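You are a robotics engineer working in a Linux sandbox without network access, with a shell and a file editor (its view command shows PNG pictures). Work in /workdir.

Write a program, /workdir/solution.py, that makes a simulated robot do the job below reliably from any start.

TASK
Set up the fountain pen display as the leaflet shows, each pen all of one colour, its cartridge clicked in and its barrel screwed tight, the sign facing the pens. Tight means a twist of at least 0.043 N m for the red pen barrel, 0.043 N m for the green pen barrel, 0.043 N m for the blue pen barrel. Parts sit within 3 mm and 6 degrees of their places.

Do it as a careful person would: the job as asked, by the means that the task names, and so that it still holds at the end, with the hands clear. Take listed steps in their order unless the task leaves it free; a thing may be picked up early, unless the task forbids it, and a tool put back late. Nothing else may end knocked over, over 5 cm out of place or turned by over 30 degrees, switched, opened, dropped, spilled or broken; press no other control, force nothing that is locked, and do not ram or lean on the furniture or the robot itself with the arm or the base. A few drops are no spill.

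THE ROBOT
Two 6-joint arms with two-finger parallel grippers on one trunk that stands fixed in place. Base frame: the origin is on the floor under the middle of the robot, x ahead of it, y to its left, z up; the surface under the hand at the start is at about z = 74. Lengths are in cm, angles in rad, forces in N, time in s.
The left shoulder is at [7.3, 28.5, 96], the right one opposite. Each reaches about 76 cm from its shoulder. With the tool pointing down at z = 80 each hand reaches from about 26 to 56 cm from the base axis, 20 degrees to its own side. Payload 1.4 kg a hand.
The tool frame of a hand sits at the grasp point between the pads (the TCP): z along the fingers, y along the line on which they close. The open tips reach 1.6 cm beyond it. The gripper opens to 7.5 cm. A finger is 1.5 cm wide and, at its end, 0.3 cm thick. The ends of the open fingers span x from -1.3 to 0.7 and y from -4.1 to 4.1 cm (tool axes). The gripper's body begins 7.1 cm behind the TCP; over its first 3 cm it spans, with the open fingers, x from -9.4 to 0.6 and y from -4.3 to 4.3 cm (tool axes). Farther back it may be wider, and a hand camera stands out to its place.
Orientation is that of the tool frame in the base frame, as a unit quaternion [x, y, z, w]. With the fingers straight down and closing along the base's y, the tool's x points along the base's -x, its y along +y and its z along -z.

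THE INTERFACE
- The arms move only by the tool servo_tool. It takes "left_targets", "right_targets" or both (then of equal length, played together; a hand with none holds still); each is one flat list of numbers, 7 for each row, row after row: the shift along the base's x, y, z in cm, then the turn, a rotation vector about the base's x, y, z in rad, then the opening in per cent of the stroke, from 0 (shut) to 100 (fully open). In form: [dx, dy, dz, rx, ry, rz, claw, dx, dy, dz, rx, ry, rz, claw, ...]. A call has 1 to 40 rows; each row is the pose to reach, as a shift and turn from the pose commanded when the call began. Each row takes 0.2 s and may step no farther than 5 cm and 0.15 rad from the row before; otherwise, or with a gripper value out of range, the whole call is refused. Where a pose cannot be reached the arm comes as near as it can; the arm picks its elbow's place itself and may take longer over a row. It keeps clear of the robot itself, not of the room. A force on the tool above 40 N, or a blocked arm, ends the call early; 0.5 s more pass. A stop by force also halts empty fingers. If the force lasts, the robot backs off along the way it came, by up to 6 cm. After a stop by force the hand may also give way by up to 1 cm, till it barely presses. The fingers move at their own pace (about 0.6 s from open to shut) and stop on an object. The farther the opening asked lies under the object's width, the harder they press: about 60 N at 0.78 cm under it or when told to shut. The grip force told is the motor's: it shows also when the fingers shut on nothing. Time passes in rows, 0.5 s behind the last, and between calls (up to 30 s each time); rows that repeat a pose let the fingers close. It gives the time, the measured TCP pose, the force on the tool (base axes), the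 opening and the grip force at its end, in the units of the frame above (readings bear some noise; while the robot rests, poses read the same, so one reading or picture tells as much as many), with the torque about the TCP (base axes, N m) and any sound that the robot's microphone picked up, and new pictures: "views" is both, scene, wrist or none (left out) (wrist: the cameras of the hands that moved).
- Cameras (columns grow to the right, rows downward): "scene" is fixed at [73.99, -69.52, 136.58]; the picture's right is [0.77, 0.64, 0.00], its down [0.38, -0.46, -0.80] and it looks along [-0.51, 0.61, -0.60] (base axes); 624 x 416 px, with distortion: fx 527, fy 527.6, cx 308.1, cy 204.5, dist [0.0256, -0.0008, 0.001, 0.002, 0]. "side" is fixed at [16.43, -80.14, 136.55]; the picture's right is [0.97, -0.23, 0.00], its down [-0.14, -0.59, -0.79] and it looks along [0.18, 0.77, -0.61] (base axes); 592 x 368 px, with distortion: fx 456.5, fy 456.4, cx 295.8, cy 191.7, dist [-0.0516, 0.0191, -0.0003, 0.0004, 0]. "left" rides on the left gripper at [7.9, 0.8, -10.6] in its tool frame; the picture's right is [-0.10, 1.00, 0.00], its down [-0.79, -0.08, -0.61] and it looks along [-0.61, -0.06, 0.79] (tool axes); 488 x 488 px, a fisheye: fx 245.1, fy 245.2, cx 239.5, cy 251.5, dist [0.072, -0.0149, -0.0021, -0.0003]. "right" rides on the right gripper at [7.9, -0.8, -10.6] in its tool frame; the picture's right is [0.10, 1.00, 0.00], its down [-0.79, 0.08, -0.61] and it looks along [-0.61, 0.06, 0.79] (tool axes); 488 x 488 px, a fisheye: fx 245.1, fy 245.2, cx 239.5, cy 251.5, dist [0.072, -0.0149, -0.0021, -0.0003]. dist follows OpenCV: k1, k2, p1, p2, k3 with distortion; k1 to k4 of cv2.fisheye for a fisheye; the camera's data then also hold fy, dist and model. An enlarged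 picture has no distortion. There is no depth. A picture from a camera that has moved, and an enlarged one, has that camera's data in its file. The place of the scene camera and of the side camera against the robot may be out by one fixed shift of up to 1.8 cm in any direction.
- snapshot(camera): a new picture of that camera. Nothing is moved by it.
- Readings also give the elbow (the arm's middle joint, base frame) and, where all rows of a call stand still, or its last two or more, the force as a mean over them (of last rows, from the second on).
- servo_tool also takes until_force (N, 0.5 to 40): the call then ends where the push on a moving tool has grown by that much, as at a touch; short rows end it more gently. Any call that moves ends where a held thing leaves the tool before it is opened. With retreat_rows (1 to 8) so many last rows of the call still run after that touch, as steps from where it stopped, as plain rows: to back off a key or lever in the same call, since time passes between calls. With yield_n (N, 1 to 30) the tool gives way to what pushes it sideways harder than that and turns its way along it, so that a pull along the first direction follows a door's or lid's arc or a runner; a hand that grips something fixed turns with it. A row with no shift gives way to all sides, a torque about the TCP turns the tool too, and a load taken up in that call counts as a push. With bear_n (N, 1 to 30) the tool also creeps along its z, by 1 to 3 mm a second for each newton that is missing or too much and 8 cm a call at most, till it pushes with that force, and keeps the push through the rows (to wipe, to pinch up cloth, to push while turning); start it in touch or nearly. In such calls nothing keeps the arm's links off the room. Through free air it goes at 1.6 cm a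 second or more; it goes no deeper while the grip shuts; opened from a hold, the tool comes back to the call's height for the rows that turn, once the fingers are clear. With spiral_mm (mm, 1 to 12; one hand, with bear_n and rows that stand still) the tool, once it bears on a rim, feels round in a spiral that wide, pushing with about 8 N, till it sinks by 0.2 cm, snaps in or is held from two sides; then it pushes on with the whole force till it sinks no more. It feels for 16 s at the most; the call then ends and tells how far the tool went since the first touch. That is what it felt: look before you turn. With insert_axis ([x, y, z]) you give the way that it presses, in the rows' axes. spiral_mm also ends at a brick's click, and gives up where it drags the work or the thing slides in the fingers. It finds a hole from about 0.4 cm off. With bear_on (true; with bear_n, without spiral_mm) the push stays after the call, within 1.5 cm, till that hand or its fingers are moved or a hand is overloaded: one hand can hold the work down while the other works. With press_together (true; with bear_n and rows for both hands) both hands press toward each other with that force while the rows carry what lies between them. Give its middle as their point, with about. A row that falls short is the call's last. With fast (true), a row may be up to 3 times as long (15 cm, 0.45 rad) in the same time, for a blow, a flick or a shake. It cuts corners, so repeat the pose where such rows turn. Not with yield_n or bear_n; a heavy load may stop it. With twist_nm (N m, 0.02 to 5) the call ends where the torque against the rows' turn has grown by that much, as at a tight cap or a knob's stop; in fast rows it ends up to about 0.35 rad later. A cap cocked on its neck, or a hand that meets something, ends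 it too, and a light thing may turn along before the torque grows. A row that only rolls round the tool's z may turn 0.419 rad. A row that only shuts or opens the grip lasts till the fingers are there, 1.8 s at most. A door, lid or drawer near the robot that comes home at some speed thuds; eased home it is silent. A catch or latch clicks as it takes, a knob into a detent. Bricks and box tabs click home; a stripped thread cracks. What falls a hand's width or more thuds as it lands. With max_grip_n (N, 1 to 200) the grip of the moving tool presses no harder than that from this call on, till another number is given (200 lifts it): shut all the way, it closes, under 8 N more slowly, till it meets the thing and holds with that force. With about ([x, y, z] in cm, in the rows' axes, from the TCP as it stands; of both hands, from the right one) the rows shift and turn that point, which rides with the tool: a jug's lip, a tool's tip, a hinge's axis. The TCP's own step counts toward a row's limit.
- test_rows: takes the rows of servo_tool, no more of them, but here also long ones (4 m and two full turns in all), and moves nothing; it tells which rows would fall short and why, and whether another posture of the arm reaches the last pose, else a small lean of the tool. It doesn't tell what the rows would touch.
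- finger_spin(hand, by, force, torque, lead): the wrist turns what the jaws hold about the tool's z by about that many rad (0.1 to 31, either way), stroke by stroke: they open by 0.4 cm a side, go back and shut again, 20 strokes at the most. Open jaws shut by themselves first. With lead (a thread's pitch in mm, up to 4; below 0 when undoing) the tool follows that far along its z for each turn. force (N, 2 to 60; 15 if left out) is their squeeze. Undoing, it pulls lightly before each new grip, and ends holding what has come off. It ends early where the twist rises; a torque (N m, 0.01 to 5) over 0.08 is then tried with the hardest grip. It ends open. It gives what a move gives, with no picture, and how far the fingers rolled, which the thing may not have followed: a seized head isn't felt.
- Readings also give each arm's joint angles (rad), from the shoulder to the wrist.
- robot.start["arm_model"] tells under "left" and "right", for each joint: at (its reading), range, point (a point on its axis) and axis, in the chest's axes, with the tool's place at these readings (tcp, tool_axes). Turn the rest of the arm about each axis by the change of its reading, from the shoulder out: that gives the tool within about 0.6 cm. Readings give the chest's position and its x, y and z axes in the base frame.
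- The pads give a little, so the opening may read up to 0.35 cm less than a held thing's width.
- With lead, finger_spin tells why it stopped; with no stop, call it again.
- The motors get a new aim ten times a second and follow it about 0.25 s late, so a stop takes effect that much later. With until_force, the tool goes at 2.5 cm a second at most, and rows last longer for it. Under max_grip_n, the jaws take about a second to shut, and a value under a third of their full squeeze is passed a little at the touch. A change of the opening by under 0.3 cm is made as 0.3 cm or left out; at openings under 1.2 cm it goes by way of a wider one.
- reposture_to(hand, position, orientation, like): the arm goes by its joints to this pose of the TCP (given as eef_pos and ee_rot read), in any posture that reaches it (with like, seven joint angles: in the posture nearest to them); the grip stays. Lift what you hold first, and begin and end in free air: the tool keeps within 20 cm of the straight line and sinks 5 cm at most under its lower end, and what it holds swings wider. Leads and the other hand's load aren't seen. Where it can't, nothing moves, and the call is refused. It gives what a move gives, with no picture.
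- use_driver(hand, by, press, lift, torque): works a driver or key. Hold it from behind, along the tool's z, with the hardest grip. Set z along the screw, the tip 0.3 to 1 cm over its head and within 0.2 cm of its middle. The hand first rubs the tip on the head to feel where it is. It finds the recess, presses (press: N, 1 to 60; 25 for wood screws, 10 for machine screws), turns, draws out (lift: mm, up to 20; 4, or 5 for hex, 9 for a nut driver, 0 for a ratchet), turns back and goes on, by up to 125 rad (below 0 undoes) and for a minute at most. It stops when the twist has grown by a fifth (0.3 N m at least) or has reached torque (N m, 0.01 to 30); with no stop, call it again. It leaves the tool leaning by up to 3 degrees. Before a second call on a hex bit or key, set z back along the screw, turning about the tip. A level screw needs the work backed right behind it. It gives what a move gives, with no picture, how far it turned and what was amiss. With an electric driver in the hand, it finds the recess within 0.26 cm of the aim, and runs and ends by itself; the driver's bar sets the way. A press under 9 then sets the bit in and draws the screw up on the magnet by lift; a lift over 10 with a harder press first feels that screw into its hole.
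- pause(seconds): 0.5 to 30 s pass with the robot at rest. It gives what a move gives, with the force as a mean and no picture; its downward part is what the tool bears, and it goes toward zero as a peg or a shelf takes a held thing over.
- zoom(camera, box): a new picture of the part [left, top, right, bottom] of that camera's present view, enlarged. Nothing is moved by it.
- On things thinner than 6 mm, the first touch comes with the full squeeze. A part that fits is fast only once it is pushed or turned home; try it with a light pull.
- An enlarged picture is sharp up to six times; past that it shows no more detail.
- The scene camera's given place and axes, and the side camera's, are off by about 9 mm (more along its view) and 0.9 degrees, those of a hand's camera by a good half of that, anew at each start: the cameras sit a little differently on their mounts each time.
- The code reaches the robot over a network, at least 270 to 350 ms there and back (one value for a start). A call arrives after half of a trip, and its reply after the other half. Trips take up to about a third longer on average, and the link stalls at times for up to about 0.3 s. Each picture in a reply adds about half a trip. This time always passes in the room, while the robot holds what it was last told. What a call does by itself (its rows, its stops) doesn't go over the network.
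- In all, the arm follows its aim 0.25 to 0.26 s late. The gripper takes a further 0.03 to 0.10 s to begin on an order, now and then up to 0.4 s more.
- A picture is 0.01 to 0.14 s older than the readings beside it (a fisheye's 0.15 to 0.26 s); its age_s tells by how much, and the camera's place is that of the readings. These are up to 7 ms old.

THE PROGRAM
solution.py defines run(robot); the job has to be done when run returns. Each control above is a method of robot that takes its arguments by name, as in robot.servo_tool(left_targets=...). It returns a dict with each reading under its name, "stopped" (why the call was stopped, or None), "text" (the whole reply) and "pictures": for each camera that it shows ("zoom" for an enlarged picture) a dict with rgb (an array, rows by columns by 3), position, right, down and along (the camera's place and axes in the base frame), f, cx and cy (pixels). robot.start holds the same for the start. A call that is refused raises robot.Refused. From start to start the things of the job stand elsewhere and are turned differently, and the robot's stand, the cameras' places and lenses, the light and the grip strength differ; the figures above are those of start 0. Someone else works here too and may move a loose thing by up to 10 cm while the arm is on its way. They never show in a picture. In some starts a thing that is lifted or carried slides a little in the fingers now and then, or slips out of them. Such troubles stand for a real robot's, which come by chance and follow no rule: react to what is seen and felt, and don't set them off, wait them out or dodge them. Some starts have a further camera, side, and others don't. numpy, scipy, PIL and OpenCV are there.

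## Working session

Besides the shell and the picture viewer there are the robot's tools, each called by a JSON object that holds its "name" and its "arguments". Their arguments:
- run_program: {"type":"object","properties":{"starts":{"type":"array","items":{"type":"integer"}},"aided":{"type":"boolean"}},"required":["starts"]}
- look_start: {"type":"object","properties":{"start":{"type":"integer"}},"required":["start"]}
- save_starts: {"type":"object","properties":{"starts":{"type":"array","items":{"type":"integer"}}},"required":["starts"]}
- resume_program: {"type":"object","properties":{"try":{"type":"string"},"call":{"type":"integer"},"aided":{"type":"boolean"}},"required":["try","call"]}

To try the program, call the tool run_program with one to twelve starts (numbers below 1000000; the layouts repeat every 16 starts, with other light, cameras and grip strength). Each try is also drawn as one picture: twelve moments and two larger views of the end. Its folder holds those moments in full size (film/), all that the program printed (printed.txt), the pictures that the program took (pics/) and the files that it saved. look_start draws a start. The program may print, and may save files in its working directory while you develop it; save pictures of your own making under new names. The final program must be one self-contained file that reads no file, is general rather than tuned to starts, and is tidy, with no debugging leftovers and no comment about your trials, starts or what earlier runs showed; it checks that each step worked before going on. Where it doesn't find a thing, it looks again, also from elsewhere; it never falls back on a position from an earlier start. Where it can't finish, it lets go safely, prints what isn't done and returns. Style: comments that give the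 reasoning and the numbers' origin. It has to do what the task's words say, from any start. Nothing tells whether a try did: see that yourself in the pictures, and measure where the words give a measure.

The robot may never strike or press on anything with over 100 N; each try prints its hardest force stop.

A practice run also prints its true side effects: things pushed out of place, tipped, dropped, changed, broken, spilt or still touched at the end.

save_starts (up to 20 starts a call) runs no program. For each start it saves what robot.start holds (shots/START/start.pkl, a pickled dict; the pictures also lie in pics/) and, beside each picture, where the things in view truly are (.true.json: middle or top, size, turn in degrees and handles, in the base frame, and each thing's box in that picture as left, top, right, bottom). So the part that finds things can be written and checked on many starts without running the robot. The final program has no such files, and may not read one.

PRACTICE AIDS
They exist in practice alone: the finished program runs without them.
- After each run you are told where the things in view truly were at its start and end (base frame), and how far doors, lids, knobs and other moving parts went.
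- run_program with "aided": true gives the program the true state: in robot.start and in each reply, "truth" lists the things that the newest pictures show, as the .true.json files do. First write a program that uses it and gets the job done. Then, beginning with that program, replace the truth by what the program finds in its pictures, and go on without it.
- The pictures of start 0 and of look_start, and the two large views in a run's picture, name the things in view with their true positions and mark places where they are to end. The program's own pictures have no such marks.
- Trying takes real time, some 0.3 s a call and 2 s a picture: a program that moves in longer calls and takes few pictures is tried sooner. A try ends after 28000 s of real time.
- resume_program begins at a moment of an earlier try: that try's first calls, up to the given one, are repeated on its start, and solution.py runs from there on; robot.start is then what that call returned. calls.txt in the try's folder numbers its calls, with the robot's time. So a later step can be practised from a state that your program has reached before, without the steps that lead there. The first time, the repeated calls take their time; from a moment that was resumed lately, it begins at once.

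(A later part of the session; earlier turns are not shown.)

```bash
cd /workdir; cat src/70_plan.py
```

```text
# ----------------------------------------------------------------------------------------------
# Planning: which poses are free, and how to get from one to another.
# ----------------------------------------------------------------------------------------------

TABLE_TOP = [(HERE, (5, -90, 60), (110, 90, TABLE))]
# The robot's deck, post and shoulders, as large as its own guard takes them to be.
TRUNK = [(HERE, (-20, -45, 77), (16.8, 45, 87)), (HERE, (-6, -5, 87), (5, 5, 150)),
         (HERE, (0, 23, 87), (13, 37, 100)), (HERE, (0, -37, 87), (13, -23, 100))]
UPPER_ARM = len(LIMBS[1])
ALL_LIMBS = sum(map(len, LIMBS.values()))


def ball_gaps(a, a_radii, b, b_radii):
    """The least gap between two sets of balls, or between stacks of such sets."""
    a, b = (np.asarray(p - (40, 0, 90), np.float32) for p in (a, b))
    square = (a * a).sum(-1)[..., :, None] + (b * b).sum(-1)[..., None, :] - 2 * a @ np.swapaxes(b, -1, -2)
    return (np.sqrt(np.maximum(square, 0)) - np.float32(a_radii[:, None] + b_radii)).min(axis=(-1, -2))


def load_balls(thing, T):
    """Balls that fill a thing held at T in the tool frame."""
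    balls = np.vstack([fill(low, high, max(1.3, np.subtract(high, low).min() / 2.1)) for _, low, high in thing.boxes])
    return np.c_[apply(T, balls[:, :3]), balls[:, 3]]


class Planner:
    def __init__(self, world):
        self.world, self.random, self.unexplored = world, np.random.default_rng(0), []
        self.tried = []  # (arm, tool pose): after a trouble, other poses are preferred to these

    def obstacles(self, ignore=(), table=TABLE_TOP):
        things = self.world.known([*ignore, *(arm.held for arm in self.world.arms)])
        return Boxes(table + TRUNK + self.unexplored + [box for thing in things for box in thing.placed_boxes()])

    def load(self, arm):
        return None if arm.held is None else load_balls(arm.held, arm.held.node.value)

    def clearance(self, arm, angles, gap, boxes, load=None, alone=False):
        """How far the arm stays from the boxes, from itself and from the other arm, for each posture."""
        centres, radii = arm.balls(angles, gap, load)
        room = (boxes.distance(centres[:, :-UPPER_ARM]) - radii[:-UPPER_ARM]).min(axis=1)
        # The camera and what the hand holds can swing against the arm's own long links.
        own = ball_gaps(centres[:, :-ALL_LIMBS - 7], radii[:-ALL_LIMBS - 7], centres[:, -UPPER_ARM - 2:], radii[-UPPER_ARM - 2:])
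        own = np.minimum(own, ball_gaps(centres[:, -ALL_LIMBS - 5:-ALL_LIMBS - 4], radii[-ALL_LIMBS - 5:-ALL_LIMBS - 4],
                                        centres[:, -ALL_LIMBS + 2:], radii[-ALL_LIMBS + 2:]))
        room = np.minimum(room, own + 1.0)
        if not alone:
            other = self.world.other(arm)
            room = np.minimum(room, ball_gaps(centres, radii, *other.balls(other.angles(), other.gap, self.load(other))))
        return room

    def rate(self, arm, poses, gap, lift, touched, load=None, spare=0.02):
        """A cost for working at each tool pose, coming down on it from `lift` above; infinite where
        the joints have not `spare` rad left. The hand may come close to the table and to `touched`."""
        stations = [arm.solve(shift(z=height) @ poses) for height in np.linspace(0, lift, 2 + int(lift / 3))]
        room = np.minimum(stations[0][1], np.min([room for _, room in stations[1:]], axis=0) + 0.02)
        cost, ok = np.full(len(poses), np.inf), room > spare
        if ok.any():
            centres, radii = arm.balls(stations[0][0][ok], gap)
            close = Boxes(TABLE_TOP + [box for thing in touched[1:] for box in thing.placed_boxes()])
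            ok[ok] = (close.distance(centres) - radii).min(axis=1) > 0
        if ok.any():
            boxes = self.obstacles(touched, [])
            clear = np.min([self.clearance(arm, angles[ok], gap, boxes, load, True) for angles, _ in stations], axis=0)
            # The last bit of room is dear, since a part never lies in the hand quite as planned.
            cost[ok] = np.where(clear > 0, np.interp(room[ok], (-0.05, 0.08, 0.2), (9, 1, 0))
                                + np.interp(clear, (0, 0.3, 0.6, 1), (4.5, 1, 0.3, 0)), np.inf)
        return cost + self.staleness(arm, poses)

    def staleness(self, arm, poses):
        """A cost for tool poses that are like one that has been tried."""
        return sum(1.2 * np.exp(-np.square((poses - T)[:, :3] / (0.5, 0.5, 0.5, 4)).sum(axis=(1, 2)))
                   for used, T in self.tried if used is arm)

    def rate_picks(self, arm, part, grips, opening):
        touched = [part] + ([] if part.parent is None else [part.parent])
        poses = np.array([self.open_pose(part, grip, opening) for grip in grips])
        # A hand that cannot see the part on its way down may miss it by a centimetre.
        blind = self.obstacles([part], []).hide((shift(z=3) @ poses @ arm.mount.value)[:, :3, 3], part.middle(), -0.1)
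        return self.rate(arm, poses, opening, 5, touched) + 3 * blind

    def picks(self, arm, part):
        """The ways to pick a part up, as (cost, grip, opening to come with), best first."""
        grips, found = part.pick_grips(), {}
        # Where a wall is near, the fingers come with less to spare, at the risk of brushing the part.
        for (spare, risk), span in itertools.product(((1.5, 0), (0.9, 0.6), (0.5, 1.6)), {grip.span for grip in grips}):
            some = [grip for grip in grips if grip.span == span and found.get(grip, (np.inf,))[0] > grip.cost + risk + 0.3]
            if some:
                for grip, cost in zip(some, self.rate_picks(arm, part, some, span + spare)):
                    if cost + grip.cost + risk < found.get(grip, (np.inf,))[0]:
                        found[grip] = (cost + grip.cost + risk, grip, span + spare)
        return sorted(found.values(), key=lambda pick: pick[0])

    @staticmethod
    def open_pose(part, grip, opening):
        """The tool's pose for a grip while the fingers are still open: one may rest on the table."""
        T, floor = part.grip_frame() @ grip.entry, top_of(part.parent if part.lies() else None)
        return shift(z=max(0, floor + 0.05 + lowest_tip(T, opening, -EZ))) @ T

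    def bases(self, part):
        """The part, and what it stands on and in once it is in place."""
        inside = [self.world.cartridges[part.colour]] if isinstance(part, Barrel) else []
        return [part, part.base, self.world.stand] + inside

    def placings(self, arm, part):
        """For each kind of grip with which the arm can set a part in place, the cost of that."""
        best = {}
        for width in {grip.width for grip in part.grips}:
            grips = [grip for grip in part.grips if grip.width == width]
            poses = part.seats()[0] @ np.array([grip.T for grip in grips])
            for grip, cost in zip(grips, self.rate(arm, poses, width + 1, part.clear + 2.5, self.bases(part))):
                if cost + grip.cost < best.get(grip.kind, np.inf):
                    best[grip.kind] = cost + grip.cost
        return best

    def best_seat(self, arm, part):
        """Which of its like seats the held part can best be set in, or None."""
        poses = part.seats() @ inv(part.node.value)
        cost = self.rate(arm, poses, arm.gap + 1, part.clear + 2.5, self.bases(part), self.load(arm), -0.015)
        cost += 0.3 * np.square(arm.solve(poses)[0][:, 4:] * (2, 1)).sum(axis=1)
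        return int(cost.argmin()) if np.isfinite(cost.min()) else None

    def arc(self, barrel, axis):
        """The widest arc through which a hand can turn a barrel about an upright axis, or None:
        (arm, grip, heading to start from, heading to end at)."""
        arcs = []
        for arm, grip in itertools.product(self.world.arms, barrel.turning_grips):
            away = apply(inv(axis), arm.chain.base[:3, 3])
            headings = math.atan2(-away[1], -away[0]) + np.arange(-150, 151, 5) * DEG
            costs = self.rate(arm, axis @ spin(2, headings) @ grip.T, grip.width + 1.4, 5, self.bases(barrel))
            for first, count in itertools.product(range(len(costs)), range(4, 31)):
                some = costs[first:first + count + 1]
                if len(some) > count:
                    arcs.append((30 / count + some.max() + 0.5 * grip.cost, arm, grip, headings[first + count], headings[first]))
        cost, *best = min(arcs, key=lambda arc: arc[0])
        return best if np.isfinite(cost) else None

    def meetings(self, held, gap, part, placings):
        """The grips, with their costs, by which a part held at `held` in one hand can be taken by
        the other, and then set in place."""
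        own, found = hand_balls(gap + 0.8), []
        for grip in part.grips:
            beside = held @ grip.T
            # The robot's own guard keeps hands apart that point nearly the same way.
            if grip.kind in placings and (beside[2, 2] < math.cos(80 * DEG) or norm(beside[:3, 3]) > 8):
                balls = hand_balls(grip.width + 1.2)
                way = np.array([beside @ shift(z=-back) for back in (0, 2, 5)])
                clear = ball_gaps(apply(way, balls[:, :3]), balls[:, 3], own[:, :3], own[:, 3]).min()
                if clear > 0.2:
                    found.append((placings[grip.kind] + 2 * max(1.2 - clear, 0) + max(beside[2, 2] + 0.1, 0), grip))
        return sorted(found, key=lambda meeting: meeting[0])

    def fetching(self, part):
        """The best way to pick a part up so that it can be set in place: by this hand, by the other
        one, or after moving it into the open. (arm, part, grip, opening), or None."""
        plans, placings = [], {arm: self.placings(arm, part) for arm in self.world.arms}
        for arm in self.world.arms:
            picks = self.picks(arm, part)
            plans += [(cost + placings[arm][grip.kind] - grip.cost / 2, arm, part, grip, opening)
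                      for cost, grip, opening in picks if grip.kind in placings[arm]]
            for cost, grip, opening in picks:
                if cost + 2 > min([plan[0] for plan in plans], default=np.inf):
                    break
                if grip.makeshift:
                    plans.append((cost + 5, arm, part, grip, opening))
                elif meetings := self.meetings(inv(grip.T), grip.width, part, placings[self.world.other(arm)]):
                    plans.append((cost + 2 + meetings[0][0], arm, part, grip, opening))
        return min(plans, key=lambda plan: plan[0])[1:] if plans else None

    def free_place(self, arm, part):
        """A tool pose at which the held part rests on bare table, as nearly as the hand lets it."""
        x, y, yaw, roll, lean = grid(np.arange(32, 57, 6), arm.chain.base[1, 3] + np.arange(-32, 17, 6),
                                     *[np.arange(8) * math.pi / 4] * 2, np.array([0, 15, 30, 50, 90]) * DEG)
        poses = spin(2, yaw) @ spin(1, -lean) @ pose(part.resting(0, 0, 0)[:3, :3]) @ spin(2, roll)
        corners = apply(poses, np.vstack([box_corners(low, high) for _, low, high in part.boxes]))
        poses[:, :3, 3] = np.c_[x, y, np.full(len(x), TABLE)] - np.c_[corners.mean(axis=1)[:, :2], corners[..., 2].min(axis=1)]
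        tools = poses @ inv(part.node.value)
        around = self.obstacles(table=[]).distance(np.c_[x, y, np.full(len(x), TABLE + 1)])
        cost = (3 * np.abs(lean - part.rest) + np.maximum(8 - around, 0) + 2 * np.maximum(9 - self.world.inland(x, y), 0)
                + 0.02 * np.abs(y - arm.chain.base[1, 3]) + 0.08 * np.abs(x - 40))
        for some in np.array_split(np.argsort(cost), 24):
            total = cost[some] + self.rate(arm, tools[some], arm.gap + 1.4, 4, [part])
            if np.isfinite(total.min()):
                return tools[some[total.argmin()]]
        raise Trouble(f"no place to put the {part.name} down")

    def handovers(self, giver, meetings):
        """Where the hands can meet: yields the giver's angles and the taker's grip, best first."""
        if not meetings:
            return
        taker, meetings, gap, load = self.world.other(giver), meetings[:60], giver.gap, self.load(giver)
        beside = np.array([giver.held.node.value @ grip.T for _, grip in meetings])
        x, y, z, heading, tilt, roll = grid((31, 38, 44, 50), (-10, 0, 10), (82, 88, 94, 100), np.arange(-90, 91, 22.5) * DEG,
                                            np.arange(-15, 91, 15) * DEG, np.arange(-90, 91, 30) * DEG)
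        poses = placed(aimed(heading + np.arctan2(y - giver.chain.base[1, 3], x - 6), tilt) @ spin(2, roll), np.c_[x, y, z])
        angles, room = giver.solve(poses)
        poses, angles, room = (v[room > 0.12] for v in (poses, angles, room))
        boxes, options = self.obstacles(), []
        # Should the part fall, it is to fall only a little way, and on bare table.
        below = self.obstacles(table=[]).distance(poses[:, :3, 3] * (1, 1, 0) + (0, 0, TABLE + 1))
        given = (np.maximum(0.3 - room, 0) * 4 + 0.05 * (poses[:, 2, 3] - 82) + 0.08 * np.maximum(6 - below, 0)
                 + 0.15 * np.maximum(7 - self.world.inland(*poses[:, :2, 3].T), 0) + self.staleness(giver, poses))
        for k, (cost, _) in enumerate(meetings):
            room = np.minimum(taker.solve(poses @ beside[k])[1], taker.solve(poses @ beside[k] @ shift(z=-6))[1])
            total = np.where(room > 0.1, cost + given + np.maximum(0.3 - room, 0) * 4, np.inf)
            options += [(total[n], n, k) for n in np.argsort(total)[:150] if np.isfinite(total[n])]
        options.sort()
        for first in range(0, len(options), 60):
            _, n, k = (np.array(v) for v in zip(*options[first:first + 60]))
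            back = giver.solve(poses[n] @ shift(z=-4))[0]
            ok = np.minimum(self.clearance(giver, angles[n], gap + 1.5, boxes, load, True),
                            self.clearance(giver, back, gap + 1.5, boxes, None, True)) > 1.5
            mine, my_radii = giver.balls(angles[n], gap, load)
            for distance in (0, 6):
                q = taker.solve(poses[n] @ beside[k] @ shift(z=-distance))[0]
                theirs, radii = taker.balls(q, 3.0)
                ok &= self.clearance(taker, q, 3.0, boxes, None, True) > 1.5
                # The robot's guard goes by the joints' readings, which are some centimetres out.
                ok &= (Boxes(TRUNK).distance(taker.balls(taker.readings(q, 2), 3.0)[0][:, :-UPPER_ARM])
                       - radii[:-UPPER_ARM]).min(axis=1) > 3
                ok &= ball_gaps(mine[:, -ALL_LIMBS:], radii[-ALL_LIMBS:], theirs, radii) > 2.5
                ok &= ball_gaps(theirs[:, -ALL_LIMBS:], radii[-ALL_LIMBS:], mine, my_radii) > 2.5
            for a, b in zip(n[ok], k[ok]):
                yield angles[a], meetings[b][1]

    def route(self, arm, goal):
        """Postures between which the joints can sweep freely, ending at the goal."""
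        boxes, load, start = self.obstacles(), self.load(arm), arm.angles()
        gap = max(arm.gap, arm.opening)
        ends = self.clearance(arm, np.array([start, goal]), gap, boxes, load)
        tips = arm.chain.fk(np.array([start, goal]))
        stops = [start, goal]
        for T, way in itertools.product(tips, ((0, 0, 4), (0, 0, 9))):
            for back in (0, 4, 9):
                angles, room = arm.solve(shift(*way) @ T @ shift(z=-back))
                stops += [angles] if room > 0 else []
        for margin, extra in ((2.0, 25), (1.2, 90), (0.5, 200)):
            spots = self.random.uniform((24, -45, 86), (52, 45, 106), (8 * extra, 3))
            angles, room = arm.solve(placed(aimed(*self.random.uniform((-2.6, -0.2), (2.6, 0.9), (8 * extra, 2)).T), spots))
            nodes = np.vstack([stops, angles[room > 0.05][:extra]])
            nodes = np.vstack([nodes[:2], nodes[2:][self.clearance(arm, nodes[2:], gap, boxes, load) > margin]])

            def free(a, b):
                path = np.linspace(a, b, 3 + int(np.abs(b - a) @ (50, 40, 35, 25, 20, 10) / 1.6))
                # Close to its ends a route need be no freer than they are.
                away = np.linalg.norm(arm.chain.fk(path)[:, None, :3, 3] - tips[:, :3, 3], axis=2)
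                need = np.minimum(margin, (ends - 0.1 + 0.15 * away).min(axis=1))
                return bool(np.all(self.clearance(arm, path, gap, boxes, load) >= need))

            length = np.abs(nodes[:, None] - nodes) @ (3, 2, 2, 1, 1, 0.6) + 0.3
            checked = set()
            for _ in range(4 * extra):
                before = dijkstra(length, indices=1, return_predecessors=True)[1]
                if before[0] < 0:
                    break
                way = [0]
                while way[-1] != 1:
                    way.append(before[way[-1]])
                for a, b in zip(way, way[1:]):
                    if (a, b) not in checked and not free(nodes[a], nodes[b]):
                        length[a, b] = length[b, a] = np.inf
                        break
                    checked.add((a, b))
                else:
                    return nodes[way]
        raise Trouble(f"no free way for the {arm.name} arm")

    def viewpoint(self, arm, point, ignore=(), distance=22, unlike=(), lowest=0, steep=False, bent=False):
        """Angles from which the hand's camera sees a point, or None.

        The view should be near, steep, and from another side than the directions in `unlike`.
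        With `bent` the elbow is well bent, so that the joints' errors are easy to tell apart.
        """
        heading, tilt, far, slant = grid(np.arange(-170, 171, 20) * DEG, np.arange(-15, 61, 15) * DEG,
                                         distance * np.array([1, 1.3, 1.7, 2.2]), (-0.35, 0.05))
        R = aimed(heading, tilt)
        # The point is to lie ahead of the fingertips in the picture, where no part of the hand is.
        ray = unit(np.c_[slant, np.zeros(len(slant)), np.ones(len(slant))])
        poses = placed(R, point - np.einsum("nij,nj->ni", R[:, :3, :3], arm.mount.value[:3, 3] + far[:, None] * ray))
        angles, room = arm.solve(poses)
        sight = np.einsum("nij,nj->ni", R[:, :3, :3], ray)
        cost = far / distance + slant + 3 * np.maximum(0.3 - room, 0) + 0.12 * np.abs(angles - arm.angles()).sum(axis=1)
        cost += 6 * (sight[:, 2] + 1) if steep else 2 * np.maximum(sight[:, 2] + 0.8, 0)
        cost += 20 * bent * np.maximum(0.95 - angles[:, 2] - arm.chain.bend, 0)
        for direction in unlike:
            cost += 6 * np.maximum(sight @ direction - 0.7, 0)
        boxes = self.obstacles()
        hiding = Boxes(TRUNK + [box for thing in self.world.known(ignore) for box in thing.placed_boxes()])
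        order = [k for k in np.argsort(cost) if room[k] > 0.03 and poses[k, 2, 3] > lowest and sight[k, 2] < -0.35][:120]
        if order:
            for k, clear in zip(order, self.clearance(arm, angles[order], arm.gap, boxes, self.load(arm))):
                if clear > 2 and not hiding.hide(point[None], point - far[k] * sight[k], 0.2)[0]:
                    return angles[k]
        return None
```

```bash
cd /workdir; cat src/75_look.py src/85_job.py
```

```text
# ----------------------------------------------------------------------------------------------
# Getting about and finding things.
# ----------------------------------------------------------------------------------------------


class Lookout:
    def __init__(self, robot):
        self.world = World(robot)
        self.planner, self.colours_known = Planner(self.world), False

    def way(self, arm, angles):
        stops = self.planner.route(arm, angles)
        return np.vstack([arm.sweep(a, b) for a, b in zip(stops, stops[1:])])

    def travel(self, arm, angles):
        arm.follow(self.way(arm, angles))
        # The arm sags by a centimetre at most. More means that the robot counts its rows from elsewhere.
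        if norm((arm.pose() - arm.chain.fk(angles))[:3, 3]) > 1.7:
            arm.take_stock()
            arm.follow(arm.sweep(arm.angles(), angles))

    @staticmethod
    def parking(arm):
        """Out to its own side, where it hides little and is out of the other arm's way."""
        side = np.sign(arm.chain.base[1, 3])
        return arm.solve(placed(aimed(0.9 * side, 0), (23, 50 * side, 99)))[0]

    def parked(self, arm):
        return np.abs(self.parking(arm) - arm.angles()).max() < 0.15

    def park(self, arm):
        if not self.parked(arm):
            self.travel(arm, self.parking(arm))

    def nearest_arms(self, point):
        return sorted(self.world.arms, key=lambda arm: norm(arm.chain.base[:3, 3] - point))

    def go_and_see(self, arm, point, **options):
        """Point the hand's camera at a place. False if the arm cannot."""
        self.park(self.world.other(arm))
        angles = self.planner.viewpoint(arm, point, **options)
        if angles is not None:
            self.travel(arm, angles)
        return angles is not None

    def look(self, eye, things, points=None, margin=1.0):
        """Take an enlarged picture and learn from it. Tells for each thing whether it was seen."""
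        world = self.world
        view = world.picture(eye, things[-1].corners() if points is None else points, margin)
        if eye in world.arms:
            world.see_fingers(eye, view)
        for block in world.blocks():
            if block not in things:
                world.observe(eye, view, block, 0.8, widen=False)
        return [world.observe(eye, view, thing) for thing in things]

    def seen_anyhow(self, part):
        """Whether a hand still feels a part, or a fixed camera sees it."""
        return (part.parent in self.world.arms and part.parent.gap > 0.15
                or any(self.look(eye, [part], margin=3.0)[0] for eye in self.world.fixed))

    def sees(self, part):
        """Whether a part is where it is believed to be."""
        for arm in self.nearest_arms(part.middle()):
            if self.go_and_see(arm, part.middle(), ignore=[part], distance=18):
                if isinstance(part.parent, Thing):
                    self.recognise(arm, self.world.picture(arm), part.parent.block())
                seen = self.look(arm, [part], margin=4)[0]
                if seen is not None:
                    return seen
        return self.seen_anyhow(part)

    def spot(self, eye, view, thing):
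        """Search a whole picture for a thing, and make sure of it in an enlarged one.
        A rod may have fallen on a block."""
        world = self.world
        for block in [None] + (world.blocks() if isinstance(thing, Rod) else []):
            for x, y, yaw, _ in world.candidates(eye, view, thing, 2, block):
                T = shift(z=top_of(block) - TABLE) @ thing.resting(x, y, yaw)
                corners = np.vstack([apply(T @ local, box_corners(low, high)) for local, low, high in thing.boxes])
                if world.locate(eye, world.picture(eye, corners, 3.0), thing, block):
                    return True
        return False

    def find(self, things):
        """Find things anywhere on the table: from the fixed cameras, then with the hands'.
        What is not found is left unknown."""
        world, missing = self.world, [thing for thing in things if thing.patches]
        last = [(*thing.middle()[:2], TABLE) for thing in things if thing.known]
        for thing in things:
            thing.known = False

        def search(eye):
            view = world.picture(eye)
            for thing in list(missing):
                if self.spot(eye, view, thing):
                    missing.remove(thing)
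                    self.furnish(thing)
            return not missing

        for arm in world.arms:
            self.park(arm)
        if any(search(eye) for eye in world.fixed):
            return
        # What they cannot see lies behind something, so the hands look down from all over.
        places = np.array(last + [(x, y, TABLE) for x in (58, 36) for y in (24, 42, 6, -12, -30, -45)])
        for place in sorted(places, key=lambda place: min([norm(place - point) for point in last], default=0)):
            arm = self.nearest_arms(place)[0]
            if self.go_and_see(arm, place, distance=24, lowest=90, steep=True) and search(arm):
                return

    def furnish(self, holder):
        """What stands in a holder is known as soon as the holder is."""
        world = self.world
        if holder is world.nib_holder and not world.sign.known:
            world.put(world.sign, holder, holder.SIGN, variances(0.05, 0.05, 0.03, 0.03, 0.005, 0.005))
        if holder is world.barrel_holder and not world.barrels["red"].known:
            self.set_out(world.barrels, COLOURS)
            self.set_out(world.cartridges, COLOURS)

    def set_out(self, parts, order):
        holder = self.world.barrel_holder
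        for colour, x in zip(order, holder.PLACES):
            part = parts[colour]
            self.world.put(part, holder, shift(x, *part.in_holder), variances(0.03, 0.03, 0.02, 0.012, 0.012, 0.1))

    def read_colours(self, eye):
        """Which way round the barrel holder stands, and which colour where in it. False if the
        picture leaves a doubt."""
        world, holder = self.world, self.world.barrel_holder
        view = world.picture(eye, np.vstack([holder.corners(), holder.middle() + 9 * EZ]))
        if not world.observe(eye, view, holder):
            return False
        for _ in range(2):
            clear = all([self.vote(eye, view, parts) for parts in (world.barrels, world.cartridges)])
            fits = [world.fit(eye, view, rod, False) for rod in (*world.barrels.values(), *world.cartridges.values())]
            if clear and sum(fit.agree > 0.6 for fit in fits) >= 4:
                return True
            world.turn_round(holder)
        return False

    def vote(self, eye, view, parts):
        """Set a row of rods out by the shades at their places. Tells whether those are clear."""
        world, holder, rod, votes = self.world, self.world.barrel_holder, parts["red"], []
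        for x in holder.PLACES:
            points = np.add((x, *rod.in_holder), np.outer(np.linspace(0.35, 0.7, 8) * rod.length, EZ))
            shades = view.shades(view.pixels(apply(inv(eye.camera()) @ holder.pose(), points)), world.table_colour[eye])
            votes.append({colour: int(np.sum(shades == SHADES.index(colour))) for colour in COLOURS})
        tally = sorted((sum(vote[colour] for vote, colour in zip(votes, order)), order)
                       for order in itertools.permutations(COLOURS))
        self.set_out(parts, tally[-1][1])
        return tally[-1][0] >= tally[-2][0] + 5

    def recognise(self, eye, view, block):
        """Learn from a known block how a camera stands, however far out that is."""
        world = self.world
        if world.observe(eye, view, block, 0.85, widen=False):
            return True
        fit = world.search(eye, view, block, 0.8)
        if fit is None:
            return False
        if world.surprise(eye, block, fit) > 6 and eye in world.arms:
            if block is world.stand and self.follow_stand():
                return self.recognise(eye, view, block)
            eye.unsettle(0.7)
        if world.surprise(eye, block, fit) > 6:
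            return False
        world.learn(eye, block, fit)
        return True

    def follow_stand(self):
        """The stand is loose. If a fixed camera misses it, it is found anew; tells whether it had moved."""
        world, before = self.world, self.world.stand.pose()
        for eye in world.fixed:
            if world.observe(eye, world.picture(eye, world.stand.corners(), 3), world.stand, 0.7):
                break
            if self.spot(eye, world.picture(eye), world.stand):
                break
        return norm(gap_between(before, world.stand.pose()) * (1, 1, 1, 0, 0, 10)) > 1

    def calibrate(self, arm):
        """The joints read some degrees wrong. Views of the blocks from four sides tell by how much."""
        world, sides = self.world, []
        holders = sorted((world.nib_holder, world.barrel_holder), key=lambda h: norm(h.middle() - arm.chain.base[:3, 3]))
        for turn in range(8):
            target = holders[0] if turn in (1, 2, 5) else world.stand
            if not self.go_and_see(arm, target.middle(), ignore=[target], distance=26 + 2 * turn % 6, unlike=sides,
                                   lowest=93, bent=len(sides) < 3):
                continue
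            view = world.picture(arm)
            world.see_fingers(arm, view)
            if self.recognise(arm, view, target):
                for block in (world.stand, *holders):
                    if block is not target:
                        world.observe(arm, view, block, 0.85, widen=False)
                self.look(arm, [target])
                if target is world.barrel_holder and not self.colours_known:
                    self.colours_known = self.read_colours(arm)
                sides.append(unit(target.middle() - arm.camera()[:3, 3]))
            if len(sides) == 4:
                return
        if not sides:
            raise Trouble(f"the {arm.name} hand's camera does not find the stand")

    def survey(self):
        world = self.world
        for arm in world.arms:
            world.see_fingers(arm, arm.lens)
        # Till all is found, the hands keep above the tallest part and short of the leaflet.
        self.planner.unexplored = [(HERE, (60, -70, TABLE), (90, 70, 101)), (HERE, (14, -70, TABLE), (90, 70, 85))]
        blocks = [world.stand, world.barrel_holder, world.nib_holder]
        self.find(blocks + [world.leaflet])
        for block in blocks:
            if not block.known:
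                raise Trouble(f"cannot find the {block.name}")
        if world.leaflet.known:
            del self.planner.unexplored[0]
        for eye in world.fixed:
            self.recognise(eye, world.picture(eye, world.stand.corners(), 5), world.stand)
        self.colours_known = any(self.read_colours(eye) for eye in world.fixed)
        for arm in world.arms:
            self.calibrate(arm)
        for arm in self.nearest_arms(world.barrel_holder.middle()) * 2:
            if not self.colours_known and self.go_and_see(arm, world.barrel_holder.middle(), ignore=world.things):
                self.colours_known = self.read_colours(arm)
        if not self.colours_known:
            raise Trouble("cannot tell the colours in the barrel holder")
        self.find([world.bottle, *world.nibs.values()])
        self.planner.unexplored.pop()


# ----------------------------------------------------------------------------------------------
# The job, in the leaflet's order: nib units, cartridges, barrels, then the sign and the ink.
# ----------------------------------------------------------------------------------------------


class Job(Hands):
    def __init__(self, robot):
        super().__init__(robot)
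        self.done = []

    def stages(self):
        """The far pens come first, so that no hand has to reach over a finished one."""
        world = self.world
        colours = sorted(COLOURS, key=lambda colour: -min(
            norm(world.nibs[colour].seats()[0][:3, 3] - arm.chain.base[:3, 3]) for arm in world.arms))
        return [[parts[colour] for colour in colours]
                for parts in (world.nibs, world.cartridges, world.barrels)] + [[world.sign], [world.bottle]]

    def inspect(self, arm, part, height=0.0):
        """See that a part sits in its place, `height` over its seat.

        One camera cannot tell a shift along its line of sight. But in the mouth of its seat a part
        has next to no room sideways, which leaves only its height to be judged.
        """
        world, seat = self.world, part.seat @ shift(z=height) @ spin(2, 2 * math.pi * part.turned / part.fold)
        world.put(part, part.base, seat, carried(shift(z=-part.close_fit), variances(0.04, 0.04, 0.4, 0.025, 0.025, 0.03)))
        self.sight(arm, part, True)
        off, lean = part.offset(), lean_of(inv(part.place()) @ part.pose())
        raised = part.base.offset()[2] if isinstance(part.base, Nib) else 0
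        if norm(off[:2]) > 0.3 or off[2] + raised > height + 0.2 or lean > 5.5 * DEG:
            raise Trouble(f"the {part.name} does not sit right")
        world.put(part, part.base, seat, variances(0.02, 0.02, 0.02, 0.01, 0.01, 0.03))

    def press_in(self, arm, part):
        self.push_home(arm, part)
        self.world.attach(part, part.base)
        self.let_go(arm)
        self.rise(arm, part)
        self.inspect(arm, part)
        # One that has twice taken more than its catch can need had snapped in unheard.
        if isinstance(part, Cartridge) and not part.clicked and part.pressed < 2:
            raise Trouble(f"the {part.name} does not click in")

    def install(self, part):
        """Take a part on from wherever it has got to."""
        if not part.known:
            raise OutOfReach(f"cannot find the {part.name}")
        if part.lies() or not (isinstance(part, Rod) and part.parent is part.base and norm(part.offset()) < part.entry + 0.5):
            arm = self.fetch(part)
            self.set_in(arm, part)
            self.press_in(arm, part)
        elif not (isinstance(part, Barrel) and part.offset()[2] < 0.3):
            # It is not lifted again, as it may already hold on to what it stands in.
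            plan = self.planner.fetching(part)
            if plan is None:
                raise OutOfReach(f"no hand can get at the {part.name}")
            arm, _, grip, _ = plan
            self.reach_for(*plan)
            self.shut_on(arm, part, grip)
            self.settle(arm, part)
            self.press_in(arm, part)
        if isinstance(part, Barrel):
            self.inspect(self.screw(part), part, -part.THREAD)

    def back_off(self, arm):
        """Get a hand out of whatever it was at, opening it first if it holds nothing."""
        arm.read(self.world.robot.pause(seconds=0.5))
        if arm.held is not None and (arm.gap < 0.15 or arm.held.parent is not arm):
            if arm.held.parent is arm:
                self.world.attach(arm.held, None)
            arm.held = None
        # Lifted, a cartridge or barrel that has gone in would take the nib unit along.
        if isinstance(arm.held, Tube) and arm.held.sunk():
            self.world.attach(arm.held, arm.held.base)
            arm.held = None
        if arm.held is None and arm.opening == 0:
            arm.grip(arm.gap + 1.2)
        # What it seemed to sag may have been a push from something in its way.
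        here, arm.sag = arm.pose(), np.zeros(6)
        up, back = shift(z=5) @ here, here @ shift(z=-5)
        ways = [up, back] if here[2, 3] < TABLE + 18 and self.world.other(arm).held is None else [back, shift(z=3) @ back]
        for goal in ways + [shift(z=2.5) @ here @ shift(z=-2.5), up, shift(x=3) @ up]:
            if arm.solve(goal)[1] > 0 and arm.can_follow(arm.line(goal)):
                return arm.move(goal, 0.5)

    def free_hands(self, keep=None):
        """Draw both hands back, and put down what they hold except `keep`."""
        for arm in sorted(self.world.arms, key=lambda arm: arm.held is not None):
            if not self.parked(arm):
                self.back_off(arm)
        for arm in self.world.arms:
            if arm.held not in (None, keep):
                self.lay_down(arm)

    def recover(self, part, attempt):
        """After a trouble: free the hands, and find out anew where the stand and the part are."""
        world = self.world
        # A fresh grip may help, but a cartridge that is put down may roll, and the sign would fall flat.
        regrip = attempt == {Nib: 2, Barrel: 3, Bottle: 3, Cartridge: 4}.get(type(part))
        self.free_hands(None if regrip else part)
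        self.follow_stand()
        if attempt == 3:
            for arm in world.arms:
                arm.unsettle(0.5)
                self.calibrate(arm)
        if part.parent not in world.arms:
            # A part that no search has found may still be where it was last seen.
            part.known = part.middle()[2] > TABLE + 0.1
            if not (part.known and self.sees(part)):
                self.find([part])

    def try_to(self, step, *arguments):
        """Do a step. Returns the trouble that it ran into, if any."""
        try:
            step(*arguments)
        except (Trouble, self.world.robot.Refused) as trouble:
            print(f"Trouble: {trouble}.")
            return trouble
        return None

    def persist(self, part):
        """Install a part, unless it is done or what must go in before it is not."""
        if part in self.done or not set(self.planner.bases(part)[1:]) <= {self.world.stand, *self.done}:
            return
        for attempt in range(7):
            trouble = attempt and self.try_to(self.recover, part, attempt) or self.try_to(self.install, part)
            if trouble is None:
                self.done.append(part)
            if trouble is None or attempt and isinstance(trouble, OutOfReach):
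                break
        self.planner.tried.clear()
        if trouble is not None:
            self.try_to(self.free_hands)

    def review(self):
        """See once more that nothing has been knocked out of its place since, and mend it if so."""
        world = self.world
        self.follow_stand()
        for part in (*world.barrels.values(), world.sign, world.bottle):
            if part in self.done and not (self.seen_anyhow(part) or self.sees(part)):
                self.done.remove(part)
                self.find([part])
                self.persist(part)

    def work(self):
        world = self.world
        if all(self.try_to(self.survey) for _ in range(3)):
            return
        for stage in self.stages():
            # A part may get free, or in reach, once the others of its stage are out of the way.
            for part in stage * 2:
                self.persist(part)
            for part in stage:
                # Only the sign itself can be left to bar the way to a nib unit.
                if isinstance(part, Nib) and part not in self.done and norm(part.middle() - world.sign.middle()) < 16:
                    self.persist(world.sign)
                    self.persist(part)
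        self.try_to(self.review)


def run(robot):
    job = Job(robot)
    job.work()
    for arm in job.world.arms:
        if arm.held is not None:
            job.try_to(job.lay_down, arm)
        job.try_to(job.park, arm)
    left = [thing.name for thing in job.world.things if isinstance(thing, Part) and thing not in job.done]
    print("Not done: " + ", ".join(left) + "." if left else "The display is set up.")
```

```bash
cd /workdir; cat src/80_skills.py
```

```text
# ----------------------------------------------------------------------------------------------
# Picking parts up, passing them from hand to hand, and setting them in place.
# ----------------------------------------------------------------------------------------------


class Hands(Lookout):
    def close_in(self, arm, goal, back, look, within):
        """Bring the tool to goal(), which shifts as look() improves the belief."""
        for attempt in range(4):
            target = goal()
            arm.come_down(target, back)
            if attempt and (arm.pose() - target)[:3, 3] @ unit(back) > 1.1:
                raise Trouble(f"something is in the way of the {arm.name} hand")
            look()
            miss = goal()[:3, 3] - arm.pose()[:3, 3]
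            along = miss @ unit(back)
            if norm(miss - along * unit(back)) < within and abs(along) < 0.3:
                return
        if norm(miss) > 0.6:
            raise Trouble(f"the {arm.name} hand does not get to where it aims")

    def insist_on(self, arm, part, wide=False):
        """Look at a part with the hand's camera, first with the block that it stands in if `wide`.
        It must not be missing."""
        block = [part.parent] if wide and isinstance(part.parent, Thing) else []
        if self.look(arm, block + [part], margin=7.0 if block else 2.0)[-1] is False and not self.seen_anyhow(part):
            raise Trouble(f"the {part.name} is not where it was")

    def shut_on(self, arm, part, grip):
        """Grip a part, and take it to lie between the pads."""
        arm.grip(0, 15 if grip.makeshift else part.squeeze)
        if not -0.4 < arm.gap - grip.width < (1.0 if grip.makeshift else 0.3):
            raise Trouble(f"the {arm.name} hand shut to {arm.gap:.2f} cm on the {part.name}")
        T = inv(arm.pose()) @ part.pose()
        T = about(PAD, pose(swing(T[:3, :3] @ part.face(T[1, :3], grip.width), EY))) @ T
        T[1, 3] = 0
        arm.held, roll = part, 0.1 if part.lies() else 0.02
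        self.world.put(part, arm, T, np.zeros((6, 6)))
        self.world.belief.loosen(part.node, part.play(0.12) + variances(0, 0, 0, 0, 0, roll))

    def let_go(self, arm, spare=1.4):
        arm.held = None
        arm.grip(arm.gap + spare)

    def reach_for(self, arm, part, grip, opening):
        """Bring the open fingers down round a part. Returns how far up they are free of it again."""
        def goal(height):
            return shift(z=height) @ self.planner.open_pose(part, grip, opening)

        self.park(self.world.other(arm))
        arm.opening, planned = opening, goal(0)
        over = part.corners()[:, 2].max() + 0.4 + lowest_tip(planned, opening, -EZ)
        self.travel(arm, arm.solve(goal(over + 3.5))[0])
        self.insist_on(arm, part, wide=True)
        if (part.parent is None and norm((goal(0) - planned)[:3, 3]) > 0.25
                and np.isinf(self.planner.rate_picks(arm, part, [grip], opening)[0])):
            raise Trouble(f"seen from near, the {part.name} needs another grip")
        self.planner.tried.append((arm, planned))
        self.close_in(arm, lambda: goal(over), 1.6 * EZ, lambda: self.insist_on(arm, part), (opening - grip.span) / 6)
        if part.lies():
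            # The table sets the depth: the fingertips rest on it with about a newton.
            arm.move(shift(z=-0.4) @ part.grip_frame() @ grip.entry, 0.4, free=False)
        else:
            arm.move(goal(0), 0.5)
        return over

    def pick(self, arm, part, grip, opening):
        """Pick a part up from where it rests."""
        over = self.reach_for(arm, part, grip, opening)
        self.shut_on(arm, part, grip)
        arm.move(shift(z=over + 2.5) @ arm.pose(), 0.5)
        self.check_hold(arm)

    def rise(self, arm, part):
        """Take the open fingers up off a part."""
        here = arm.pose()
        height = part.corners()[:, 2].max() + 1.5 + lowest_tip(here, arm.gap, -EZ)
        # Stretched out, the arm may be able to rise only as it draws back.
        goals = [shift(*-back * unit(here[:2, 2]), height) @ here for back in (0, 1.5, 3)]
        arm.move(goals[0] if arm.solve(goals[0])[1] > 0 else max(goals, key=lambda goal: arm.solve(goal)[1]), 0.5)

    def check_hold(self, arm):
        """See how a part lies in the hand, as it may have slid."""
        part = arm.held
        if arm.gap < 0.15:
            raise Trouble(f"the {part.name} has slipped out of the hand")
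        self.world.belief.loosen(part.node, part.play(0.05))
        self.insist_on(arm, part)

    def hand_over(self, giver, part):
        """Pass a part to the other hand. False if the hands find no way to meet."""
        taker, planner = self.world.other(giver), self.planner
        meetings = planner.meetings(part.node.value, giver.gap, part, planner.placings(taker, part))
        self.park(taker)
        for angles, grip in itertools.islice(planner.handovers(giver, meetings), 0, 200, 25):
            def goal(back):
                return part.pose() @ grip.T @ shift(z=-back)

            self.travel(giver, angles)
            planner.tried.append((giver, giver.pose()))
            self.check_hold(giver)
            taker.opening = grip.width + 1.4
            over = 0.4 + lowest_tip(grip.T, 0, -EZ) + part.boxes[-1][2][2]
            close, room = taker.solve(np.array([goal(back) for back in np.linspace(over + 4, -0.5, 4)]))
            if room.min() > 0:
                way = self.way(taker, close[0])
                if taker.can_follow(np.vstack([way, close])):
                    break
        else:
            return False
        taker.follow(way)
        self.check_hold(giver)
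        self.insist_on(taker, part)
        self.close_in(taker, lambda: goal(over), -1.6 * goal(0)[:3, 2], lambda: self.insist_on(taker, part), 0.15)
        self.close_in(taker, lambda: goal(0), -(over + 0.6) * goal(0)[:3, 2], lambda: self.insist_on(taker, part), 0.12)
        self.shut_on(taker, part, grip)
        self.let_go(giver, 1.0)
        giver.move(giver.pose() @ shift(z=-5), 0.5)
        self.check_hold(taker)
        return True

    def lay_down(self, arm):
        """Put what a hand holds on a free part of the table."""
        part = arm.held
        self.park(self.world.other(arm))
        self.travel(arm, arm.solve(shift(z=4) @ self.planner.free_place(arm, part))[0])
        self.check_hold(arm)
        arm.move(shift(z=TABLE - 0.3 - part.corners()[:, 2].min()) @ arm.pose(), 0.4, free=False)
        self.let_go(arm)
        self.world.attach(part, None)
        self.rise(arm, part)
        if not (part.rest and self.sees(part)):
            self.find([part])

    def fetch(self, part):
        """Get a part into a hand that can set it in place. Returns that arm."""
        for _ in range(3):
            makeshift = False
            if part.parent not in self.world.arms:
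                plan = self.planner.fetching(part) if part.known else None
                if plan is None:
                    raise OutOfReach(f"no hand can get at the {part.name}")
                self.pick(*plan)
                makeshift = plan[2].makeshift
            arm = part.parent
            if not makeshift and (part.held_by_end() and self.planner.best_seat(arm, part) is not None
                                  or self.hand_over(arm, part)):
                return part.parent
            if isinstance(part, Sign):  # lying flat, it could not be picked up again
                break
            self.lay_down(arm)
        raise Trouble(f"no hand gets a good hold of the {part.name}")

    def sight(self, arm, part, wide):
        """See a held part and its seat together."""
        world = self.world
        things = [world.stand] + [thing for thing in self.planner.bases(part)[1:] if thing is not world.stand] + [part]
        points = np.vstack([part.corners(), apply(part.place(), part.entry * EZ)])
        seen = self.look(arm, things, points, 6.0 if wide else 2.0)
        if seen[0] is False:
            raise Trouble("the stand is not where it was")
        if seen[-1] is False and not self.seen_anyhow(part):
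            raise Trouble(f"the {part.name} is not where it was")
        if wide:
            for eye in world.fixed:
                self.look(eye, things, points, 4.0)

    def set_in(self, arm, part):
        """Lower a held part into its seat, as far as it goes lightly."""
        self.park(self.world.other(arm))
        if not part.turn_for(self.planner.best_seat(arm, part)):
            raise Trouble(f"the {arm.name} hand cannot set the {part.name} in place")
        self.planner.tried.append((arm, part.tool_over(0)))
        self.travel(arm, arm.solve(part.tool_over(part.clear + 2.5))[0])
        self.check_hold(arm)
        self.sight(arm, part, True)
        if isinstance(part, Rod):
            part.clicked, part.turns_made = False, 0.0
            self.land(arm, part)
            self.settle(arm, part)
        else:
            self.slide_in(arm, part)

    def land(self, arm, rod):
        """Bring a rod down on the rim of its close fit, or with luck into that."""
        self.close_in(arm, lambda: rod.tool_over(rod.clear + 0.5), 1.5 * EZ, lambda: self.sight(arm, rod, True), 0.12)
        if isinstance(rod, Barrel):
            # With the cartridge inside it there is no room to swerve.
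            arm.move(rod.tool_over(rod.clear - 0.9), 0.3, free=False)
            if rod.offset()[2] > rod.clear - 0.4:
                raise Trouble(f"the {rod.name} rests on the cartridge")
            arm.move(rod.tool_over(rod.entry - 0.2), 0.3, free=False)
            return
        if rod.clear > rod.entry:
            self.close_in(arm, lambda: rod.tool_over(rod.entry + 0.4), 1.3 * EZ, lambda: self.sight(arm, rod, False), 0.08)
        # Held up by the rim, a tilted hand slides off sideways, so it is aimed only just under it.
        arm.come_down(rod.tool_over(rod.entry - 0.2), 1.4 * EZ, free=False)

    def probe(self, arm, rod):
        """Press lightly, and see whether a rod has gone in past the rim."""
        arm.press([1, 2, 3, 3], rod.pose()[:3, 3])
        self.world.belief.loosen(rod.node, rod.play(0.04))
        self.sight(arm, rod, True)
        if abs(rod.offset()[2] - rod.entry) < 0.25:
            self.world.touch(rod, rod.entry - 0.03)
        return rod.sunk()

    def settle(self, arm, rod):
        """A rod's chamfer catches from about a millimetre off, which is as well as the arm can aim.
        So it is worked about on the rim, under two newtons, till it drops in."""
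        aim = np.zeros(2)
        for attempt in itertools.count():
            if self.probe(arm, rod):
                return
            off = rod.offset()
            if attempt == 7 or norm(off[:2]) > 0.7 or off[2] > rod.entry + 0.5:
                raise Trouble(f"the {rod.name} does not go into its place")
            if isinstance(rod, Barrel):
                self.scrub(arm, rod, attempt)
            elif isinstance(rod, Cartridge) and attempt % 2:
                self.land(arm, rod)
            elif not (isinstance(rod, Nib) and attempt % 2 and self.wriggle(arm, rod)):
                # Where the last aim has left it shows how far the hand falls beside its aim.
                aim = np.clip(aim - 0.6 * off[:2], -0.4, 0.4)
                self.stir(arm, rod, aim, off)

    @staticmethod
    def stir(arm, rod, aim, off):
        """Three turns of a spiral that starts on the side where the rod stands and ends at the aim."""
        part = np.linspace(0, 1, 31)[1:]
        angle, radius = 6 * math.pi * part + math.atan2(off[1], off[0]), 0.28 * np.minimum(4 * part, 4 * (1 - part) / 3)
        arm.push_along(np.array([shift(*aim + r * np.array([math.cos(a), math.sin(a)])) @ rod.tool_over(off[2])
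                                 for a, r in zip(angle, radius)]), -2 * EZ, rod.pose()[:3, 3])

    @staticmethod
    def scrub(arm, barrel, attempt):
        """The cartridge inside a barrel keeps it within 2 mm of the middle. Pushed to and fro against
        that, each time along another line, it passes over the middle."""
        part, T = np.linspace(0, 1, 37)[1:], barrel.tool_over(barrel.offset()[2])
        angle = 2.1 * np.floor(2.999 * part) + 0.5 * attempt
        ways = np.sin(6 * math.pi * part)[:, None] * np.c_[np.cos(angle), np.sin(angle), np.zeros(len(part))]
        arm.push_along(np.array([shift(*0.3 * way) @ T for way in ways]), 1.5 * ways - 2 * EZ, barrel.pose()[:3, 3])

    def wriggle(self, arm, nib):
        """A hexagon has five degrees of play. On the rim it is turned to and fro till it drops, in
        steps so short that it is not wrenched once it has. Tells whether it seems to have."""
        start, point, last = arm.pose(), nib.pose()[:3, 3], 0
        arm.grip(0, 25)
        for angle in (7, 14, 21, 7, -7, -14, -21, -7):
            poses = about(point, spin(2, np.linspace(last, angle, 5)[1:] * DEG)) @ start
            if np.isfinite(self.planner.rate(arm, poses, arm.gap, 0.1, self.planner.bases(nib))).all():
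                arm.push_along(poses, -2.5 * EZ, point)
                last = angle
                if nib.offset()[2] < nib.entry - 0.3:
                    return True
        return False

    def slide_in(self, arm, part):
        """A square part has half a millimetre of play and no chamfer. So it leans, dips one corner
        well inside the hole, slides that against the two walls, and is stood up along them."""
        def goal(way, height, inset, leans):
            corner = np.r_[way * part.boxes[0][2][:2], 0]
            lean = spin(2, way[0] * way[1] * leans[2]) @ spin(0, -way[1] * leans[0]) @ spin(1, way[0] * leans[1])
            return part.place() @ shift(*-way * inset, height) @ about(corner, lean) @ inv(part.node.value)

        def cost(way):
            T = goal(way, part.entry - 0.5, part.inset, part.leans)
            return self.planner.rate(arm, T[None], arm.gap, 2, self.planner.bases(part), self.planner.load(arm))[0]

        ways = sorted(map(np.array, itertools.product((-1, 1), repeat=2)), key=cost)
        for way in ([way for way in ways if cost(way) <= cost(ways[0]) + 1.5] * 4)[:4]:
            def hover():
                return goal(way, part.entry + 0.5, part.inset, part.leans)

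            self.close_in(arm, hover, 1.5 * EZ, lambda: self.sight(arm, part, True), 0.12)
            arm.come_down(goal(way, part.entry - 0.25, part.inset, part.leans), 1.4 * EZ, free=False)
            # Each stage: rows, depth, what is left of the inset (x, y) and of the leans, force (x, y, down).
            stages = np.array([(0, 0.25, 1, 1, 1, 1, 1, 0, 0, 0), (3, 0.3, 1, 1, 1, 1, 1, 0, 0, 1.5),
                               (7, 0.5, 1, 0, 1, 1, 0, 0, 2.5, 1.5), (6, 0.6, 0, 0, 0.6, 1, 0, 3, 2, 1.5),
                               (7, part.entry, 0, 0, 0.2, 0, 0, 2, 1, 3), (5, part.entry, 0, 0, 0, 0, 0, 0, 0, 4)])
            rows, place = np.cumsum(stages[:, 0]), part.place()
            steps = np.column_stack([np.interp(np.arange(1, rows[-1] + 1), rows, column) for column in stages.T[1:]])
            arm.push_along(np.array([goal(way, part.entry - s[0], s[1:3] * part.inset, s[3:6] * part.leans) for s in steps]),
                           steps[:, 6:] * np.r_[way, -1] @ place[:3, :3].T, place[:3, 3])
            arm.press([3, 1, 0], place[:3, 3])
            self.world.belief.loosen(part.node, part.play(0.15))
            self.sight(arm, part, True)
            heights = apply(inv(part.place()) @ part.pose(), rectangle(0, 0, 0, *part.boxes[0][2][:2]))[:, 2]
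            if heights.max() < 0.6:
                return
            arm.move(shift(z=part.entry + 1) @ arm.pose(), 0.4)
            self.check_hold(arm)
        raise Trouble(f"the {part.name} does not go into its place")

    def push_home(self, arm, part):
        """Press a part down in its seat: a cartridge ever harder till it snaps in (at 5 to 25 N)."""
        point, force, around = part.pose()[:3, 3], 5, self.planner.obstacles(self.planner.bases(part))
        arm.press([3, 4, force, force], point)
        # The wrist bends under the push, which must not bring the hand down on anything.
        while (isinstance(part, Cartridge) and not part.clicked and force < 30
               and self.planner.clearance(arm, arm.angles()[None], arm.gap, around)[0] > 0.2):
            force += 2.5
            arm.press([force - 1, force], point)
            part.pressed += force >= 30
        arm.press(np.r_[np.arange(force, 0, -3.0), 0, 0], point)

    def screw(self, barrel):
        """Screw a barrel tight in strokes about its axis, as few places let a hand stand upright.
        Returns the arm that did it."""
        nib = barrel.base

        def axis():
            return barrel.seats()[0] @ shift(z=-barrel.THREAD / 2)

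        def sweep(a, b, step):
            part = np.linspace(0, 1, 4 + int(abs(b - a) / (step * DEG)))[1:]
            return axis() @ spin(2, a + (b - a) * (0.5 * part + 0.25 * (1 - np.cos(math.pi * part)))) @ grip.T

        def heading():
            return last + wrap(yaw_of(inv(axis()) @ arm.pose() @ inv(grip.T)) - last - 2) + 2

        arc = self.planner.arc(barrel, axis())
        if arc is None:
            raise Trouble(f"no hand can turn the {barrel.name}")
        arm, grip, first, last = arc
        self.world.put(barrel, nib, inv(nib.pose()) @ axis(), barrel.play(0.1))
        self.reach_for(arm, barrel, Grip(spin(2, first) @ grip.T, grip.width, 0), grip.width + 1.4)
        # The stop lies at nearly twice the 0.043 N m asked for. The joints' friction can set it off too,
        # so it counts only at the thread's end, and must come in two strokes running. Under 20 N
        # the pads slip at about 0.14 N m, well before the nib unit is wrenched round in its socket.
        stops, barrel.turns_made = 0, min(barrel.turns_made, 2.9)
        while stops < 2 or barrel.turns_made < 3.1:
            if barrel.turns_made > 6:
                raise Trouble(f"the {barrel.name} does not get tight")
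            if arm.opening == 0:
                arm.grip(grip.width + 1.4)
                arm.follow(arm.solve(sweep(heading(), first, 6))[0])
            arm.grip(0, 20 if barrel.turns_made < 3.7 else 28)
            if abs(arm.gap - grip.width) > 0.3:
                raise Trouble(f"the {barrel.name} is not between the fingers")
            stop = {"twist_nm": 0.08} if barrel.turns_made + (first - last) / (2 * math.pi) > 2.8 else {}
            arm.push_along(sweep(first, last, 5), -2 * EZ, axis()[:3, 3], **stop)
            stops = stops + 1 if arm.reply["stopped"] else 0
            barrel.turns_made += max((first - heading()) / (2 * math.pi), 0.02)
        # The nib unit has been turned to the end of its five degrees of play, and is eased off that.
        arm.follow(arm.solve(sweep(heading(), heading() + 5 * DEG, 2))[0], free=False)
        self.let_go(arm)
        self.rise(arm, barrel)
        return arm
```

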